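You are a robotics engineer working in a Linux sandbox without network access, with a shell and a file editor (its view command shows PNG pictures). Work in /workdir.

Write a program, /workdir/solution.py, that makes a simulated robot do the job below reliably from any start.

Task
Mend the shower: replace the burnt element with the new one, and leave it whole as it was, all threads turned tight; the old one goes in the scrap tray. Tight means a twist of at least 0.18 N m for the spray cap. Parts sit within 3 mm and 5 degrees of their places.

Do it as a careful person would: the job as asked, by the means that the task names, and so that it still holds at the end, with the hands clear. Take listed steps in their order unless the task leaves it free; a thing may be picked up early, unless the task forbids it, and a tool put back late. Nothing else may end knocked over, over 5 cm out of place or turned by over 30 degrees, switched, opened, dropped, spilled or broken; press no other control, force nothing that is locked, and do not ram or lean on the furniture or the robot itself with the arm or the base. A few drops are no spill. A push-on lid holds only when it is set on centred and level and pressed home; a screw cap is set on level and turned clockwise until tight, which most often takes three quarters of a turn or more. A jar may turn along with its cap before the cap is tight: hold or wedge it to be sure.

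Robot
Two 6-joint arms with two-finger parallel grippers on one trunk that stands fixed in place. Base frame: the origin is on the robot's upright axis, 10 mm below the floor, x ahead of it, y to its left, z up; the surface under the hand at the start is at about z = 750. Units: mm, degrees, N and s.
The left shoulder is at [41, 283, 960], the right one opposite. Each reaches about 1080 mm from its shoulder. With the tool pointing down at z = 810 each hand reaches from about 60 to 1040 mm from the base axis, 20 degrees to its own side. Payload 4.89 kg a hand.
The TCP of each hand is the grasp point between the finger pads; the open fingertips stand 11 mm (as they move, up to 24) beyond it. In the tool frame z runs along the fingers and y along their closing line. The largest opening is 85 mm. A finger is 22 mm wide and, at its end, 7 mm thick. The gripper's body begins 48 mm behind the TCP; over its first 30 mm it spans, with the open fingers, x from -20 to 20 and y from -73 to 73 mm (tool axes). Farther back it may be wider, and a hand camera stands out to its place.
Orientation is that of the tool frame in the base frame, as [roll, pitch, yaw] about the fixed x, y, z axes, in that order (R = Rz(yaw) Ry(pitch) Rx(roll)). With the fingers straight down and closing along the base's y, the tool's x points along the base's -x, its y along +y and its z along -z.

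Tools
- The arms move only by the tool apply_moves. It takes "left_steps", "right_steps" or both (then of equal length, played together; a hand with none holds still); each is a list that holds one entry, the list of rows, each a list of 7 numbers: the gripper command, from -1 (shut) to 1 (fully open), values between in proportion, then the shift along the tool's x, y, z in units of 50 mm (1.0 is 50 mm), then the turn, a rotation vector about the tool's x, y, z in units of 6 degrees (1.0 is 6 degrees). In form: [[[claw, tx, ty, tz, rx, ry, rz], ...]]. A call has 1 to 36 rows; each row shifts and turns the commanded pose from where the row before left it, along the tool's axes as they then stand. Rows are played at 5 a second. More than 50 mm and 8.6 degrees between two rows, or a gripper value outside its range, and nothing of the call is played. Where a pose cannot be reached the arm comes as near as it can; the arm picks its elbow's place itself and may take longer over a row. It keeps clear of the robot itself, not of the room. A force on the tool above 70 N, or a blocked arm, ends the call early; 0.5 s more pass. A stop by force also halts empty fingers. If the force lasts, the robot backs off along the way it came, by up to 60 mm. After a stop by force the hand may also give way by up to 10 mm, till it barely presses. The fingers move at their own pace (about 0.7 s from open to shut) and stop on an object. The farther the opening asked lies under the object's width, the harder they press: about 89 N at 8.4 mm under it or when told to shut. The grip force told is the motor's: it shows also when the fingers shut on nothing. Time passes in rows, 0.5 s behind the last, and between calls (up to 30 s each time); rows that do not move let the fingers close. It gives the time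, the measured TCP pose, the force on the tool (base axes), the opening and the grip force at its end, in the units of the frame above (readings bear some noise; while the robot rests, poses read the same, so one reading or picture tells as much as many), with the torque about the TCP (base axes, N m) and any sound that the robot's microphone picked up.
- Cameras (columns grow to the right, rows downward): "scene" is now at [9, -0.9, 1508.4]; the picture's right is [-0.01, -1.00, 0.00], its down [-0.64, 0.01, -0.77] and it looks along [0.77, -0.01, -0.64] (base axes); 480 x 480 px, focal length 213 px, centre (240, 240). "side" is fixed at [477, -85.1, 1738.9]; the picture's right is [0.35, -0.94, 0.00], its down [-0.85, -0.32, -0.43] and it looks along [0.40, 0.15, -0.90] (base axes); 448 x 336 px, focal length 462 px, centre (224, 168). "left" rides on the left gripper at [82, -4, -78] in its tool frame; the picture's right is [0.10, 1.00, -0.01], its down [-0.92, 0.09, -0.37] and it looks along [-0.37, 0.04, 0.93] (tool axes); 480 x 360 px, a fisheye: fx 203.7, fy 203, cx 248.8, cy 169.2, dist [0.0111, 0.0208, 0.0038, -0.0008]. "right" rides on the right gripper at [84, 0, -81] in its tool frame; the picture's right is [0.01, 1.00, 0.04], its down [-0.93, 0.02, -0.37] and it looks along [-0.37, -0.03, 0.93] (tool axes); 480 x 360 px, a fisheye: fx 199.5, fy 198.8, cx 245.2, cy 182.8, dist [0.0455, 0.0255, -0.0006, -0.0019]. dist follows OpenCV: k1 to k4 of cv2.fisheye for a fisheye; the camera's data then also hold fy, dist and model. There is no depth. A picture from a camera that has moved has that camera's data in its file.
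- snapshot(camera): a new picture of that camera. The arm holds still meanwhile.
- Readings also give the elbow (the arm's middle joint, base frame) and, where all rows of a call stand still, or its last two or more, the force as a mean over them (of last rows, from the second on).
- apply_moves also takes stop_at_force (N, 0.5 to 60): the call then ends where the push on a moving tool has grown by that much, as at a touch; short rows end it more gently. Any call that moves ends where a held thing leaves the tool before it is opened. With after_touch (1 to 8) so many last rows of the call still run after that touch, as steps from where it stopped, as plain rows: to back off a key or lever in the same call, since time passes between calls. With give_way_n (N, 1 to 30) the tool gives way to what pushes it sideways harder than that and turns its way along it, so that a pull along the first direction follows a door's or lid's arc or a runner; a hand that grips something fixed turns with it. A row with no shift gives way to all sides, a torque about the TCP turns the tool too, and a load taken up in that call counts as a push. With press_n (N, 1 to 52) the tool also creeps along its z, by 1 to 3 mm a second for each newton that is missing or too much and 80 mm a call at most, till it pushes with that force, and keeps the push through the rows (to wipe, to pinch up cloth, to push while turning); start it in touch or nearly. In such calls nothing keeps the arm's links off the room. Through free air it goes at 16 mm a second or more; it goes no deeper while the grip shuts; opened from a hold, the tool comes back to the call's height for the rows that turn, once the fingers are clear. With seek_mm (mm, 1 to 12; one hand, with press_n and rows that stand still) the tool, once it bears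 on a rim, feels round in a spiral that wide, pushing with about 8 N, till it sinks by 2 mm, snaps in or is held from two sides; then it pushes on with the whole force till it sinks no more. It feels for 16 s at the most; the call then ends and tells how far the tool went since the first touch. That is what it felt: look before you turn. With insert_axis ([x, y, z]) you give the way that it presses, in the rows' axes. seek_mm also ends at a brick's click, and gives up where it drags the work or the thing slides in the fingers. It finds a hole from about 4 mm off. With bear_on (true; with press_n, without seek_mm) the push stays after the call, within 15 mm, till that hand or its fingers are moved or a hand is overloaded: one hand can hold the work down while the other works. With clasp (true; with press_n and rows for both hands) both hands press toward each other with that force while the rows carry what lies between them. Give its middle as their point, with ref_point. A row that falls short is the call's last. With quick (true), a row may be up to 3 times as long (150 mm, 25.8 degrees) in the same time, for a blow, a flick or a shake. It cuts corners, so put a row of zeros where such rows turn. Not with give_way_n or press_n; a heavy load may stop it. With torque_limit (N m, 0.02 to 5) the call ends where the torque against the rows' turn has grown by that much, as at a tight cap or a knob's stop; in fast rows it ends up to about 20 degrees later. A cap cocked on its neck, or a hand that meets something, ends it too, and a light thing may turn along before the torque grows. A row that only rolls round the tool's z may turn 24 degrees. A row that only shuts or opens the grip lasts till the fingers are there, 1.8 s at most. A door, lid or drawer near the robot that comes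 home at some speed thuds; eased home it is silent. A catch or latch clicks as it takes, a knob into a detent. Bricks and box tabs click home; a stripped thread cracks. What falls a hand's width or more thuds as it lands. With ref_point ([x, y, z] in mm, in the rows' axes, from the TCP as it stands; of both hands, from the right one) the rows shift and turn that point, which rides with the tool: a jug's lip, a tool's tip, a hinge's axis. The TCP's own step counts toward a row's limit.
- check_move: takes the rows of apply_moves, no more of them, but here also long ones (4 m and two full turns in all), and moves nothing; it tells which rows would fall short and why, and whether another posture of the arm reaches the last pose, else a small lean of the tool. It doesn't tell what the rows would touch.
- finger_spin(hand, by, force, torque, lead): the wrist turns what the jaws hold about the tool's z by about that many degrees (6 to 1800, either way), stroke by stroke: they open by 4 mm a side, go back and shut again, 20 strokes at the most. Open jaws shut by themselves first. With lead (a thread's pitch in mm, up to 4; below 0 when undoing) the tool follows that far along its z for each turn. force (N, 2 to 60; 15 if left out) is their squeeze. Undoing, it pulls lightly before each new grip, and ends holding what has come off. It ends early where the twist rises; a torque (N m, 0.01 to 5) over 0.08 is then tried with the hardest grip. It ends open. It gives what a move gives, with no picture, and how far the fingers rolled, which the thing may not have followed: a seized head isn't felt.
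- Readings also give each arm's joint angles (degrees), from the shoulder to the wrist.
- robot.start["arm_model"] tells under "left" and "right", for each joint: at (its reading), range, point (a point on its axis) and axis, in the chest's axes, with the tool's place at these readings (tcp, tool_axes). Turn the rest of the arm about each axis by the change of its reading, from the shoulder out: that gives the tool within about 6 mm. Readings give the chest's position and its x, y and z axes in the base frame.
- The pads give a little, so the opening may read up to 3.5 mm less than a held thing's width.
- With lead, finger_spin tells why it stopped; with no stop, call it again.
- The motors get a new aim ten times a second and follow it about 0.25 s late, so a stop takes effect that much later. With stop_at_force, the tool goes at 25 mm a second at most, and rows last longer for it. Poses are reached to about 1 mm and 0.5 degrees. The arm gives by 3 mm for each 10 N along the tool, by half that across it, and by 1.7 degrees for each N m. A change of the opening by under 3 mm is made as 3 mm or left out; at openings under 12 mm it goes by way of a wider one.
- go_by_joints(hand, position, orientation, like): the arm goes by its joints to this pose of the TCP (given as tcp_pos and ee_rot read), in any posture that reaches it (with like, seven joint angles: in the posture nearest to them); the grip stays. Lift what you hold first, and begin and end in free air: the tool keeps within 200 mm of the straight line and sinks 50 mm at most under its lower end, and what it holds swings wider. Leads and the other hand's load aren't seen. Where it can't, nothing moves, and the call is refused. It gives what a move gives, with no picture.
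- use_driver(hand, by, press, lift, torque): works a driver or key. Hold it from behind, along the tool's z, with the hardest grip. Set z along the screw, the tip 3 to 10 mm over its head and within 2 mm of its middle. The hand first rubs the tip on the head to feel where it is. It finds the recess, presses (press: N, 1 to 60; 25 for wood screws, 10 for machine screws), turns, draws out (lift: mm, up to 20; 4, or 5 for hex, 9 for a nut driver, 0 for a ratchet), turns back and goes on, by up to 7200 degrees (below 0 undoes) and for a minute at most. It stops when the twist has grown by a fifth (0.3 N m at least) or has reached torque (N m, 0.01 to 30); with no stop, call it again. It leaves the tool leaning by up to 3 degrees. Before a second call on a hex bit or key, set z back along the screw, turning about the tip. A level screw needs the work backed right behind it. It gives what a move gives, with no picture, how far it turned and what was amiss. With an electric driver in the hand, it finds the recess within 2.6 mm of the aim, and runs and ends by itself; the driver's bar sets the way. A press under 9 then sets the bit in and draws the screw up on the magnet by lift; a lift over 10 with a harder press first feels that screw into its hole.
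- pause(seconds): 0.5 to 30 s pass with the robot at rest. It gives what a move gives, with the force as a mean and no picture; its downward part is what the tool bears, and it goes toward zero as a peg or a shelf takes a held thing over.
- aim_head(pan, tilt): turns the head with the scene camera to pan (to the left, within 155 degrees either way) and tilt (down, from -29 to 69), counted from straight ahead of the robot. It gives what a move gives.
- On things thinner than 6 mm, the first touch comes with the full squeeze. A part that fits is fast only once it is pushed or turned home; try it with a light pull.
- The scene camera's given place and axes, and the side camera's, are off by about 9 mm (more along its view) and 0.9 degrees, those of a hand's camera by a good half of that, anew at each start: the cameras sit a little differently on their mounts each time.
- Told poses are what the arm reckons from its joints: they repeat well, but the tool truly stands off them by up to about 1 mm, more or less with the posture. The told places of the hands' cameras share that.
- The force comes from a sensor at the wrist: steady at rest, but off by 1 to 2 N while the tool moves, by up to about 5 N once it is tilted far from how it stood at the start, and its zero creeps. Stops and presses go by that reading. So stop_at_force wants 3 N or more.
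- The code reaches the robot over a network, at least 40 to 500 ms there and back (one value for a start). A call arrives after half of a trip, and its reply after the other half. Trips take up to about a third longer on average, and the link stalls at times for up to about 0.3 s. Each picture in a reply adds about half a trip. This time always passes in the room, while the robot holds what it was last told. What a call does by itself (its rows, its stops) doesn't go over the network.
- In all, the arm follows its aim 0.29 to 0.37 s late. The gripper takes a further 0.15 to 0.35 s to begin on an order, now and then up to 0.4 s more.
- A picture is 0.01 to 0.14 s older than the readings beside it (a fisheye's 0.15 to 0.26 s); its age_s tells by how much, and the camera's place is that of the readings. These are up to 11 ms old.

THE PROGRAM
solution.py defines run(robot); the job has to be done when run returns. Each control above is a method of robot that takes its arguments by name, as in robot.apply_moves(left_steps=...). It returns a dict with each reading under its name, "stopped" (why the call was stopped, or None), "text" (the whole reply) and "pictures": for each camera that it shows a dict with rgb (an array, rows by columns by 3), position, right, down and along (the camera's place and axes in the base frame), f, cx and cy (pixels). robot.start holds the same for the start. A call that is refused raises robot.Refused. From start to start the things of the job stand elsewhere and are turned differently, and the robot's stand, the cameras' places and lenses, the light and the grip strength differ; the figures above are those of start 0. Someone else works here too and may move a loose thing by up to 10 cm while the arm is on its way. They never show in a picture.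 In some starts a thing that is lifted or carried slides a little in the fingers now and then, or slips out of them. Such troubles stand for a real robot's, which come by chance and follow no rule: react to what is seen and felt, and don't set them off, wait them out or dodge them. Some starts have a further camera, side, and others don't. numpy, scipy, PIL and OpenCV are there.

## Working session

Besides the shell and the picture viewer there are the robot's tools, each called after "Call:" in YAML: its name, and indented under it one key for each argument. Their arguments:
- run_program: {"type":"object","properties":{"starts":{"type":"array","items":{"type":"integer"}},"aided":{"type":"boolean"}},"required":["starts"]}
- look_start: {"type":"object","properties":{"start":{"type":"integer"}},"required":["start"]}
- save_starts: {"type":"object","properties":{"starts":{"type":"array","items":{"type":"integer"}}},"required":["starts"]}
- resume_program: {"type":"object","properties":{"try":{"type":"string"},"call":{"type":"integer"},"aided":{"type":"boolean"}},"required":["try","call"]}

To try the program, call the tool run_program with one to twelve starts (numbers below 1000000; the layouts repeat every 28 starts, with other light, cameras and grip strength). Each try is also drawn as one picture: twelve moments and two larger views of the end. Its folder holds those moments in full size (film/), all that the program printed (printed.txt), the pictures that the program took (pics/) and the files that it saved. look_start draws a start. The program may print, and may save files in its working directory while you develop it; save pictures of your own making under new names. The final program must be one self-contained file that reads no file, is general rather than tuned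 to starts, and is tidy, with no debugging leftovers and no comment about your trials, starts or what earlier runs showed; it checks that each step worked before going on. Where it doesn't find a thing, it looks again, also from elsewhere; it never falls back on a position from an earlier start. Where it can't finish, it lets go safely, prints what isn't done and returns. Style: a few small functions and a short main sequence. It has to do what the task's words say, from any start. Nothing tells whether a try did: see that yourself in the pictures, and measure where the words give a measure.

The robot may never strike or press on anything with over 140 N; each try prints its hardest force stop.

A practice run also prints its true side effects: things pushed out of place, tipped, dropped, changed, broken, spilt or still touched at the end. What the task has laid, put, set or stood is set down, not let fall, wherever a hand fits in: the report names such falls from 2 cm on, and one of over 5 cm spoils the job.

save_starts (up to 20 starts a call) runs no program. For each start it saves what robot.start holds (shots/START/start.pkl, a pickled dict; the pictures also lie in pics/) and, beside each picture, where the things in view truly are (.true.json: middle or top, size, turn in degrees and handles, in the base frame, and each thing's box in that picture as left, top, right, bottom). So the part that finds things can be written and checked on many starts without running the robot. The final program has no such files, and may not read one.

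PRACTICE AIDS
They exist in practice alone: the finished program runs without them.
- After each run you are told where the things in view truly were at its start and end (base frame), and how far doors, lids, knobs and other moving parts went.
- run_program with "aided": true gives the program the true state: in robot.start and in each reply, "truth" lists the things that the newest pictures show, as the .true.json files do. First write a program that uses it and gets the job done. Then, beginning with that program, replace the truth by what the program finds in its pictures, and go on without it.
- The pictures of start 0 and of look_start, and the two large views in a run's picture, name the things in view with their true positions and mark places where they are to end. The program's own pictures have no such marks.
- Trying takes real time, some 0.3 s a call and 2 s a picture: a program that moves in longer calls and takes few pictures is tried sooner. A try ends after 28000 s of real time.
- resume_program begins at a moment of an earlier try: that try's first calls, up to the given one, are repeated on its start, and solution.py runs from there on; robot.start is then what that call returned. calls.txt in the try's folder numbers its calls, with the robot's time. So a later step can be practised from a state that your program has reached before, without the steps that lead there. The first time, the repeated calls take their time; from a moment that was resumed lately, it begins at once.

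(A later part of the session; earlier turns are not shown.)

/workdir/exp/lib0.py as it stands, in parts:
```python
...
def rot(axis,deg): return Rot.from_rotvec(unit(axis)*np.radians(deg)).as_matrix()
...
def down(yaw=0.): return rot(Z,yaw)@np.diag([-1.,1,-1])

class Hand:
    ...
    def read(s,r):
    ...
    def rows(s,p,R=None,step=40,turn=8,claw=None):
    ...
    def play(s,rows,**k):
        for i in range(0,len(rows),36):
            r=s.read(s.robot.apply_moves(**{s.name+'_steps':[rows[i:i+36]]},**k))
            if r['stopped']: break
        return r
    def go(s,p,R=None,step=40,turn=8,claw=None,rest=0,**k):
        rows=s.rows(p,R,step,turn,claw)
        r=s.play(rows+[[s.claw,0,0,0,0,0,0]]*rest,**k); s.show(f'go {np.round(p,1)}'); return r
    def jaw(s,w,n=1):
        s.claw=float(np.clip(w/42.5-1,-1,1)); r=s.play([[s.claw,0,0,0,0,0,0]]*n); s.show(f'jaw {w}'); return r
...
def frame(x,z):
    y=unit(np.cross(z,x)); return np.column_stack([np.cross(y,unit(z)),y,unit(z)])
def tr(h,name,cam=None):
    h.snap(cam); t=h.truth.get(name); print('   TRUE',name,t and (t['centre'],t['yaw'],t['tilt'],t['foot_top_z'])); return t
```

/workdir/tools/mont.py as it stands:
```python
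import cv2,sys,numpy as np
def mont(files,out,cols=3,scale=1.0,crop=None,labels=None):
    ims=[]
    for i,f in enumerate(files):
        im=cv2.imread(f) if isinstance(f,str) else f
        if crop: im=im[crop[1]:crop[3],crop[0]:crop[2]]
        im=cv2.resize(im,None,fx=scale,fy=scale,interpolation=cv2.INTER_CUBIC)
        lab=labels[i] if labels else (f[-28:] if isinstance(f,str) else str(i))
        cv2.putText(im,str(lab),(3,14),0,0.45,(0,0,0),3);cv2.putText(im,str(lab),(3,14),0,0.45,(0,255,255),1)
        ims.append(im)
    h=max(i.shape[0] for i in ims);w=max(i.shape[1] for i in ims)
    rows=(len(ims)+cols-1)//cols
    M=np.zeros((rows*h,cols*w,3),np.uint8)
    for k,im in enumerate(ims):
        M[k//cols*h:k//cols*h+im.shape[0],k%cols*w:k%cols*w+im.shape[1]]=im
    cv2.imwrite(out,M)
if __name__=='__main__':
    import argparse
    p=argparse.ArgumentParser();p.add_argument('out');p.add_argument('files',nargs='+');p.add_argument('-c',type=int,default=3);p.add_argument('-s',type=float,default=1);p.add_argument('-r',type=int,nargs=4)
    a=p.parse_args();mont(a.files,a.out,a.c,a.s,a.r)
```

```bash
cd /workdir; r=runs/$(ls runs | tail -1); cat $r/printed.txt | grep -v '^right\|^left_\|^chest' | sed 's/ stop=/ /; s/stopped in row.*changed by /touch /' | cut -c1-330; tail -1 $r/calls.txt
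```

```text
touch t=392.1 p=[851.   11.1 886.5] rot=[177.8, -0.2, 178.2] F=[0.2 0.1 0.8] T=[-0.03  0.03  0.  ] w=23.2 g=93.5 touch as much []
seek t=397.9 p=[849.6   8.9 878.6] rot=[178.1, 0.2, 178.2] F=[0.1 0.1 1.6] T=[-0.02  0.01 -0.02] w=23.2 g=94.1 stopped in row 10 (left hand): it sank and bears again, or is held fro ['the left tool went since the first touch: [-2.2, -2.2, -7.7]']
stopped in row 10 (left hand): it sank and bears again, or is held from two sides; the commanded pose is now the measured one
   TRUE new element ([851.0, 10.0, 841.0], -96.0, 1, [811.0, 870.0])
press25 t=400.6 p=[850.    9.1 878.2] rot=[178.4, 0.5, 178.2] F=[-2.9  0.3 25.6] T=[-0.09  0.25  0.01] w=23.2 g=93.3 None []
press45 t=403.3 p=[849.7   9.8 877.5] rot=[178.9, 0.6, 178.1] F=[-7.   4.8 44. ] T=[-0.37  0.4  -0.04] w=23.2 g=93.5 None ['heard: snap']
   TRUE new element ([851.0, 10.0, 839.0], -96.0, 0, [810.0, 868.0])
pull t=405.2 p=[849.8   9.9 877.5] rot=[179.0, 0.6, 178.1] F=[-7.5  5.5 40. ] T=[-0.52  0.37 -0.04] w=23.2 g=93.4 None []
back t=407.1 p=[849.8   9.9 877.5] rot=[179.0, 0.7, 178.1] F=[-8.3  5.7 43.6] T=[-0.48  0.37 -0.03] w=23.2 g=93.5 None []
   TRUE new element ([852.0, 10.0, 839.0], -96.0, 0, [810.0, 868.0])
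cup t=416.5 p=[696.4  79.6 775.8] rot=[-178.7, -0.6, -179.6] F=[ 0.2 -0.2  0.4] T=[ 0.03  0.02 -0.03] w=34.7 g=0.4 None []
cup down t=426.3 p=[853.9   9.5 854.9] rot=[-180.0, 0.0, -180.0] F=[-0.1 -0.2  0.4] T=[ 0.02 -0.04 -0.01] w=34.4 g=0.0 None []
   TRUE heating cup ([652.0, 113.0, 766.0], -15.0, 90, [740.0, 792.0])
side [1, 0, 0] t=432.6 p=[857.8   9.7 864. ] rot=[-180.0, 0.0, -180.0] F=[-0.4 -0.3  0.1] T=[ 0.04 -0.06 -0.01] w=34.4 g=0.0 None []
side [-1, 0, 0] t=438.6 p=[846.8   9.6 865.4] rot=[-180.0, 0.1, -180.0] F=[ 0.2 -0.5  0.1] T=[ 0.06  0.02 -0.01] w=34.4 g=0.1 None []
side [0, 1, 0] t=444.8 p=[851.8  16.4 865.3] rot=[-180.0, 0.0, 179.9] F=[-0.4 -2.   0.1] T=[ 0.05  0.   -0.02] w=34.4 g=0.9 None []
side [0, -1, 0] t=450.6 p=[852.2   4.4 865.5] rot=[179.9, -0.5, 180.0] F=[-0.4  0.3 -0.2] T=[-0.03 -0.04 -0.02] w=34.4 g=0.1 None []
cup down t=453.3 p=[851.9  10.5 854.3] rot=[-180.0, 0.0, 180.0] F=[-0.2 -0.1  0.6] T=[ 0.   -0.03  0.01] w=34.4 g=0.2 None []
   TRUE heating cup ([652.0, 113.0, 766.0], -15.0, 90, [740.0, 792.0])
cap t=462.5 p=[700.4 199.4 791.4] rot=[180.0, 0.1, -180.0] F=[-0.5  0.   0.4] T=[ 0.   -0.08  0.  ] w=54.4 g=35.0 None []
cap down t=472.0 p=[851.9  10.  878.8] rot=[-179.8, 0.0, -119.6] F=[-0.2 -0.3  1.3] T=[ 0.09 -0.02  0.  ] w=54.4 g=34.9 touch as muc []
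   TRUE spray cap ([852.0, 9.0, 863.0], -43.0, 1, [831.0, 895.0])
stroke 0 t=476.8 p=[851.9   9.5 871.3] rot=[179.9, 0.2, 120.3] F=[-0.4 -2.2  4.9] T=[0.1  0.03 0.02] w=54.4 g=35.9 None []
   TRUE spray cap ([852.0, 10.0, 856.0], -164.0, 0, [824.0, 887.0])
regrip t=481.6 p=[851.5  10.4 868.9] rot=[-180.0, 0.4, -119.6] F=[-1.3  0.9  1.2] T=[ 0.04  0.01 -0.02] w=54.0 g=28.3 None []
stroke 1 t=486.3 p=[851.4  10.1 867.8] rot=[-179.9, 0.3, 120.5] F=[-5.3  3.3  4.4] T=[-0.28  0.06  0.02] w=54.0 g=28.0 None []
   TRUE spray cap ([852.0, 10.0, 855.0], 76.0, 0, [823.0, 886.0])
regrip t=491.1 p=[851.2  10.2 866.5] rot=[179.7, 0.2, -119.5] F=[-3.5  1.1  2.4] T=[ 0.02  0.03 -0.01] w=54.4 g=29.7 None []
stroke 2 t=495.7 p=[851.3  10.3 865.4] rot=[179.9, 0.2, 120.4] F=[-5.5  2.3  5.6] T=[-0.23  0.04  0.01] w=54.4 g=29.8 None []
   TRUE spray cap ([852.0, 10.0, 854.0], -44.0, 0, [822.0, 885.0])
regrip t=500.4 p=[851.9  10.9 862.9] rot=[179.5, 0.3, -119.7] F=[-2.9  1.9  1.2] T=[ 0.04  0.02 -0.02] w=53.6 g=24.5 None []
stroke 3 t=505.1 p=[851.7   9.7 861.8] rot=[179.8, 0.2, 120.4] F=[-1.1  0.4  4.9] T=[0.05 0.04 0.01] w=53.6 g=25.1 None []
   TRUE spray cap ([852.0, 10.0, 852.0], -164.0, 0, [821.0, 884.0])
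regrip t=509.7 p=[851.3  10.3 860.2] rot=[180.0, 0.2, -119.9] F=[-2.4  1.2  2.1] T=[ 0.11 -0.01 -0.02] w=53.6 g=27.0 None []
stroke 4 t=514.4 p=[851.2  10.  859.2] rot=[-179.8, 0.2, 120.4] F=[-5.7  3.   5.9] T=[-0.29  0.02  0.02] w=53.6 g=27.3 None []
   TRUE spray cap ([852.0, 10.0, 851.0], 76.0, 0, [820.0, 883.0])
regrip t=519.1 p=[851.4  10.5 857.1] rot=[179.8, 0.0, -119.5] F=[-3.1  1.7  1.5] T=[ 0.    0.02 -0.01] w=53.6 g=27.8 None []
stroke 5 t=522.6 p=[851.5  10.2 856.7] rot=[179.9, 0.0, 164.0] F=[-0.9 -0.1  0.6] T=[ 0.01 -0.05  0.03] w=53.6 g=28.5 stopped in row 14 (left hand): the torque grew by the amount asked; th []
   TRUE spray cap ([852.0, 10.0, 851.0], -1.0, 0, [820.0, 882.0])
time_s: 522.6
left joints allow a turn about the tool's z of: [170.0, -170.0]
head pan, tilt: [-8.1, 47.5]
hardest press of base, trunk or arm so far: 58 N
stops so far: 1
stopped in row 14 (left hand): the torque grew by the amount asked; the commanded pose is now the measured one
330 522.6 s snapshot
```

```bash
cd /workdir; r=runs/010_start3; ls $r/film; python3 tools/mont.py v/a.png $(ls $r/pics/*.png | tail -12| sed -n '2p;3p;4p;12p') -c 4 -s 1
cat > exp/e8.py <<'E'
def run(robot):
    L=Hand(robot,'left'); L.claw=50/42.5-1
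    show=Hand.show; Hand.show=lambda s,t='':None
    L.jaw(44); show(L)
    for k in range(22):
        r=L.play([[L.claw,0,0,0,0,0,(1 if k<10 else 3)/6]]+[[L.claw,0,0,0,0,0,0]]*2); show(L,f'{k}')
        if 'crack' in r['text']: break
    tr(L,'spray cap')
E
cat exp/lib0.py exp/e8.py > solution.py
```

```text
00_281s.png
01_297s.png
02_313s.png
03_331s.png
04_350s.png
05_369s.png
06_409s.png
07_433s.png
08_456s.png
09_480s.png
10_507s.png
11_523s.png
```

View /workdir/v/a.png

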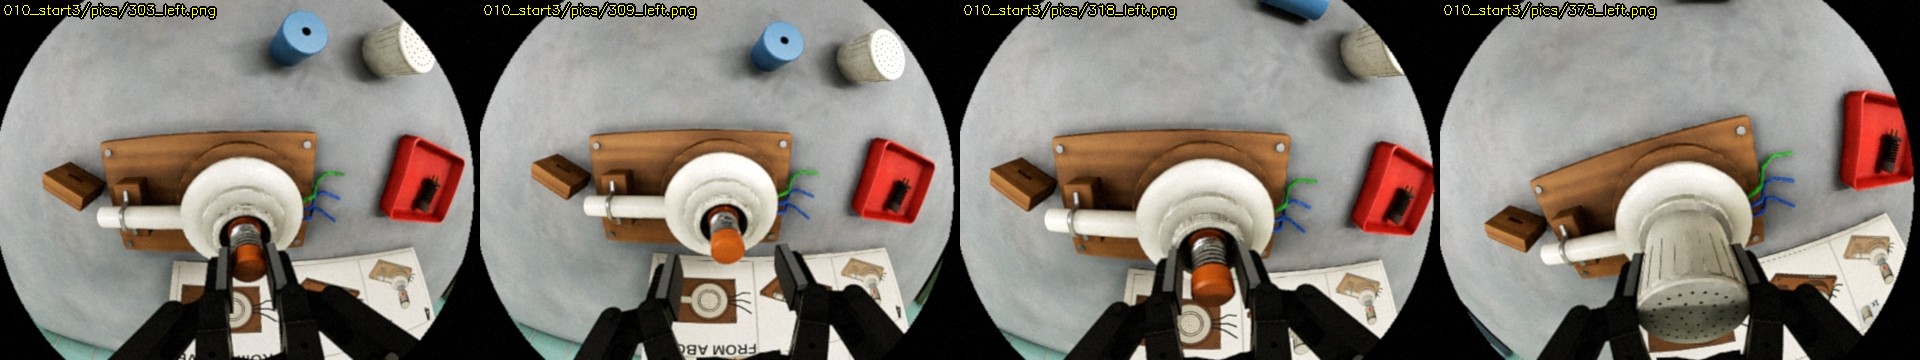

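Call:
resume_program:
  try: "010_start3"
  call: 330
  aided: true

```text
start 3: the program ran to its end; ended at 553 s after 24 calls; force stops 0; side effects: es cap is still touched; picture: runs/011_start3/film.png
truly, at the start (base frame, mm): new element middle [780.0, -316.0, 759.0], turned 86.0 degrees; spray cap middle [852.0, 10.0, 851.0], turned -96.0 degrees; scrap top [870.0, 285.0, 751.0], turned -106.0 degrees; hair cream tub middle [647.0, 473.0, 822.0], turned 177.0 degrees
truly, at the end (base frame, mm): heating cup middle [652.0, 113.0, 766.0], turned -15.0 degrees; spray cap middle [852.0, 10.0, 851.0], turned 5.0 degrees; burnt element middle [887.0, 296.0, 764.0], turned -110.0 degrees; scrap top [870.0, 285.0, 751.0], turned -106.0 degrees; wooden block middle [803.0, -177.0, 772.0], turned -127.0 degrees; leaflet middle [1060.0, 97.0, 875.0], turned -100.0 degrees; scrap tray middle [870.0, 285.0, 763.0], turned -106.0 degrees
.8  0.1] T=[ 0.03 -0.04  1.63] w=54.4 g=91.8 stop=None []
3 t=529.8 p=[851.2  10.2 852. ] rot=[-179.9, 0.0, 170.2] F=[-0.7 -1.1  0.7] T=[ 0.05 -0.01  2.28] w=54.4 g=92.4 stop=None []
4 t=531.0 p=[851.2  10.2 852.1] rot=[180.0, 0.0, 170.1] F=[2.1 4.  0.5] T=[-0.65  0.4   3.48] w=54.4 g=91.6 stop=None []
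5 t=532.3 p=[851.5  10.4 852.6] rot=[179.9, -0.1, 168.7] F=[ 0.2 -2.3  1.6] T=[-1.44  0.68  2.65] w=54.0 g=86.7 stop=None []
6 t=533.5 p=[851.9  10.3 852.7] rot=[180.0, 0.5, 166.9] F=[-3.1  0.1  2.4] T=[ 3.34 -1.5   1.35] w=54.4 g=86.2 stop=None []
7 t=534.8 p=[851.9  10.2 852.4] rot=[179.8, 0.4, 165.1] F=[ 2.5 12.4  3.6] T=[-0.36 -0.33  3.15] w=54.7 g=88.4 stop=None []
8 t=536.1 p=[851.7   9.9 852.1] rot=[179.8, 0.1, 163.2] F=[ 2.3 11.7  3.2] T=[ 2.05 -0.92  2.13] w=54.7 g=91.7 stop=None []
9 t=537.3 p=[851.5  10.  851.7] rot=[179.9, 0.2, 161.8] F=[2.3 6.2 2.7] T=[-3.73  1.97  0.19] w=55.3 g=92.8 stop=None []
10 t=538.7 p=[851.5  10.3 851.4] rot=[-179.9, 0.3, 159.8] F=[ -7.1 -12.3   0.3] T=[-0.1  -0.4   0.36] w=55.3 g=94.2 stop=None []
11 t=540.0 p=[851.3  10.2 851.4] rot=[179.8, 0.3, 157.2] F=[-0.5 11.8  2.9] T=[-3.71  0.83  2.79] w=55.3 g=93.8 stop=None []
12 t=541.3 p=[851.2  10.3 851.5] rot=[-179.9, 0.3, 154.2] F=[ -5.6 -13.9   0.7] T=[ 2.67 -1.48  0.23] w=55.3 g=93.9 stop=None []
13 t=542.6 p=[850.9  10.5 851.9] rot=[179.9, 0.1, 150.6] F=[-1.5  8.5  5.2] T=[-3.27  1.13  1.81] w=55.3 g=93.9 stop=None []
14 t=543.8 p=[851.4  10.2 852.5] rot=[179.8, 0.2, 147.3] F=[ 1.8 12.7  5.4] T=[-2.61  0.94  2.28] w=54.7 g=90.4 stop=None []
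15 t=545.1 p=[851.6   9.9 852.4] rot=[179.7, 0.2, 143.9] F=[ 3.7 15.9  5.2] T=[-1.24  0.43  2.21] w=54.4 g=86.1 stop=None []
16 t=546.3 p=[851.4  10.2 852.7] rot=[180.0, -0.1, 140.7] F=[5.2 7.7 3.8] T=[-3.04  2.26  1.55] w=53.6 g=82.7 stop=None []
17 t=547.6 p=[851.4  10.4 852.5] rot=[-179.9, -0.2, 139.1] F=[-16.9 -11.6   7.6] T=[ 3.39 -1.69 -0.08] w=54.0 g=84.4 stop=None []
18 t=548.9 p=[851.5  10.2 852.5] rot=[-180.0, 0.2, 137.5] F=[-1.3 -5.6  2.2] T=[-2.49  1.81  2.12] w=54.0 g=84.5 stop=None []
19 t=550.1 p=[851.2  10.3 852.3] rot=[179.9, 0.2, 135.2] F=[-5.7  2.3  6.2] T=[ 3.5  -1.9   2.23] w=54.7 g=89.7 stop=None []
20 t=551.4 p=[851.   10.6 852.1] rot=[180.0, 0.2, 132.3] F=[-1.3 -3.1  1.5] T=[-1.68  1.9   2.48] w=55.3 g=91.1 stop=None []
21 t=552.6 p=[851.1  10.6 852.1] rot=[-179.9, 0.1, 130.9] F=[-1.   0.8  2.5] T=[-1.14  0.38  4.11] w=55.3 g=91.8 stop=None []
   TRUE spray cap ([852.0, 10.0, 851.0], 5.0, 0, [820.0, 882.0])
```

```bash
cd /workdir; r=runs/$(ls runs | tail -1); cat $r/printed.txt | sed 's/ stop=/ /; s/ t=[0-9.]*//' | cut -c1-200
```

```text
 p=[851.2  10.2 851.9] rot=[-179.9, 0.0, 170.4] F=[ 0.  -0.4  0.3] T=[ 0.07 -0.03  0.01] w=54.4 g=93.0 None []
0 p=[851.2  10.2 851.9] rot=[-179.9, 0.0, 170.4] F=[-0.3 -0.5  0.2] T=[ 0.04 -0.04  0.58] w=54.4 g=92.8 None []
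1 p=[851.2  10.2 852. ] rot=[-179.9, 0.0, 170.4] F=[-0.1 -0.6  0.1] T=[0.01 0.   1.09] w=54.4 g=92.8 None []
2 p=[851.2  10.2 852. ] rot=[-179.9, 0.0, 170.3] F=[-0.4 -0.8  0.1] T=[ 0.03 -0.04  1.63] w=54.4 g=91.8 None []
3 p=[851.2  10.2 852. ] rot=[-179.9, 0.0, 170.2] F=[-0.7 -1.1  0.7] T=[ 0.05 -0.01  2.28] w=54.4 g=92.4 None []
4 p=[851.2  10.2 852.1] rot=[180.0, 0.0, 170.1] F=[2.1 4.  0.5] T=[-0.65  0.4   3.48] w=54.4 g=91.6 None []
5 p=[851.5  10.4 852.6] rot=[179.9, -0.1, 168.7] F=[ 0.2 -2.3  1.6] T=[-1.44  0.68  2.65] w=54.0 g=86.7 None []
6 p=[851.9  10.3 852.7] rot=[180.0, 0.5, 166.9] F=[-3.1  0.1  2.4] T=[ 3.34 -1.5   1.35] w=54.4 g=86.2 None []
7 p=[851.9  10.2 852.4] rot=[179.8, 0.4, 165.1] F=[ 2.5 12.4  3.6] T=[-0.36 -0.33  3.15] w=54.7 g=88.4 None []
8 p=[851.7   9.9 852.1] rot=[179.8, 0.1, 163.2] F=[ 2.3 11.7  3.2] T=[ 2.05 -0.92  2.13] w=54.7 g=91.7 None []
9 p=[851.5  10.  851.7] rot=[179.9, 0.2, 161.8] F=[2.3 6.2 2.7] T=[-3.73  1.97  0.19] w=55.3 g=92.8 None []
10 p=[851.5  10.3 851.4] rot=[-179.9, 0.3, 159.8] F=[ -7.1 -12.3   0.3] T=[-0.1  -0.4   0.36] w=55.3 g=94.2 None []
11 p=[851.3  10.2 851.4] rot=[179.8, 0.3, 157.2] F=[-0.5 11.8  2.9] T=[-3.71  0.83  2.79] w=55.3 g=93.8 None []
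12 p=[851.2  10.3 851.5] rot=[-179.9, 0.3, 154.2] F=[ -5.6 -13.9   0.7] T=[ 2.67 -1.48  0.23] w=55.3 g=93.9 None []
13 p=[850.9  10.5 851.9] rot=[179.9, 0.1, 150.6] F=[-1.5  8.5  5.2] T=[-3.27  1.13  1.81] w=55.3 g=93.9 None []
14 p=[851.4  10.2 852.5] rot=[179.8, 0.2, 147.3] F=[ 1.8 12.7  5.4] T=[-2.61  0.94  2.28] w=54.7 g=90.4 None []
15 p=[851.6   9.9 852.4] rot=[179.7, 0.2, 143.9] F=[ 3.7 15.9  5.2] T=[-1.24  0.43  2.21] w=54.4 g=86.1 None []
16 p=[851.4  10.2 852.7] rot=[180.0, -0.1, 140.7] F=[5.2 7.7 3.8] T=[-3.04  2.26  1.55] w=53.6 g=82.7 None []
17 p=[851.4  10.4 852.5] rot=[-179.9, -0.2, 139.1] F=[-16.9 -11.6   7.6] T=[ 3.39 -1.69 -0.08] w=54.0 g=84.4 None []
18 p=[851.5  10.2 852.5] rot=[-180.0, 0.2, 137.5] F=[-1.3 -5.6  2.2] T=[-2.49  1.81  2.12] w=54.0 g=84.5 None []
19 p=[851.2  10.3 852.3] rot=[179.9, 0.2, 135.2] F=[-5.7  2.3  6.2] T=[ 3.5  -1.9   2.23] w=54.7 g=89.7 None []
20 p=[851.   10.6 852.1] rot=[180.0, 0.2, 132.3] F=[-1.3 -3.1  1.5] T=[-1.68  1.9   2.48] w=55.3 g=91.1 None []
21 p=[851.1  10.6 852.1] rot=[-179.9, 0.1, 130.9] F=[-1.   0.8  2.5] T=[-1.14  0.38  4.11] w=55.3 g=91.8 None []
   TRUE spray cap ([852.0, 10.0, 851.0], 5.0, 0, [820.0, 882.0])
```

```bash
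cd /workdir
cat > exp/e9.py <<'E'
def both(robot,L,R,pl,pr):
    a=L.rows(*pl); b=R.rows(*pr); n=max(len(a),len(b))+1
    a+=[[L.claw,0,0,0,0,0,0]]*(n-len(a)); b+=[[R.claw,0,0,0,0,0,0]]*(n-len(b))
    r=robot.apply_moves(left_steps=[a],right_steps=[b]); L.read(r); R.read(r); L.show(); R.show()
def dn(yaw=0,lean=0,toward=0): return rot(rot(Z,toward-90)@X,lean)@down(yaw)
SURVEY=[(640,130,1120,25,0,0),(810,150,1100,0,-8,0),(880,300,1100,-90,15,0),(900,480,1110,-140,20,0),(700,540,1130,-70,15,90),(560,400,1150,-20,15,-90)]
def run(robot):
    R=Hand(robot,'right'); L=Hand(robot,'left'); data=[]
    for c,p in robot.start['pictures'].items():
        h={'left':L,'right':R}.get(c); data.append(dict(tag='start',cam=c,pic=p,p=h and h.p,R=h and h.R,w=85))
    def snap(h,tag): data.append(dict(tag=tag,cam=h.name,pic=h.snap(),p=h.p,R=h.R,w=h.width))
    for x,y,z,yaw,lean,tw in SURVEY:
        both(robot,L,R,([x,y,z],dn(yaw,lean,tw)),([x,-y,z],dn(-yaw,lean,-tw))); snap(L,'survey'); snap(R,'survey')
    T={**L.truth,**R.truth}
    cap=np.array(T['spray cap']['centre']); top=T['spray cap']['foot_top_z'][1]
    W=L if cap[1]>0 else R; s=1 if cap[1]>0 else -1
    hd=np.degrees(np.arctan2(cap[1]-420*s,cap[0]-60))
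    W.go([cap[0],cap[1],1070],dn(0,22,hd)); snap(W,'high')
    W.go([cap[0],cap[1],top+70],dn(0,6,hd)); snap(W,'mid')
    for yaw in (0,45,-45):
        W.go([cap[0],cap[1],top+30],dn(yaw),rest=1); snap(W,'cap')
    T={**L.truth,**R.truth}
    pickle.dump((data,T),open('data.pkl','wb'))
E
cat exp/lib0.py exp/e9.py > solution.py
```

```text
(no output)
```

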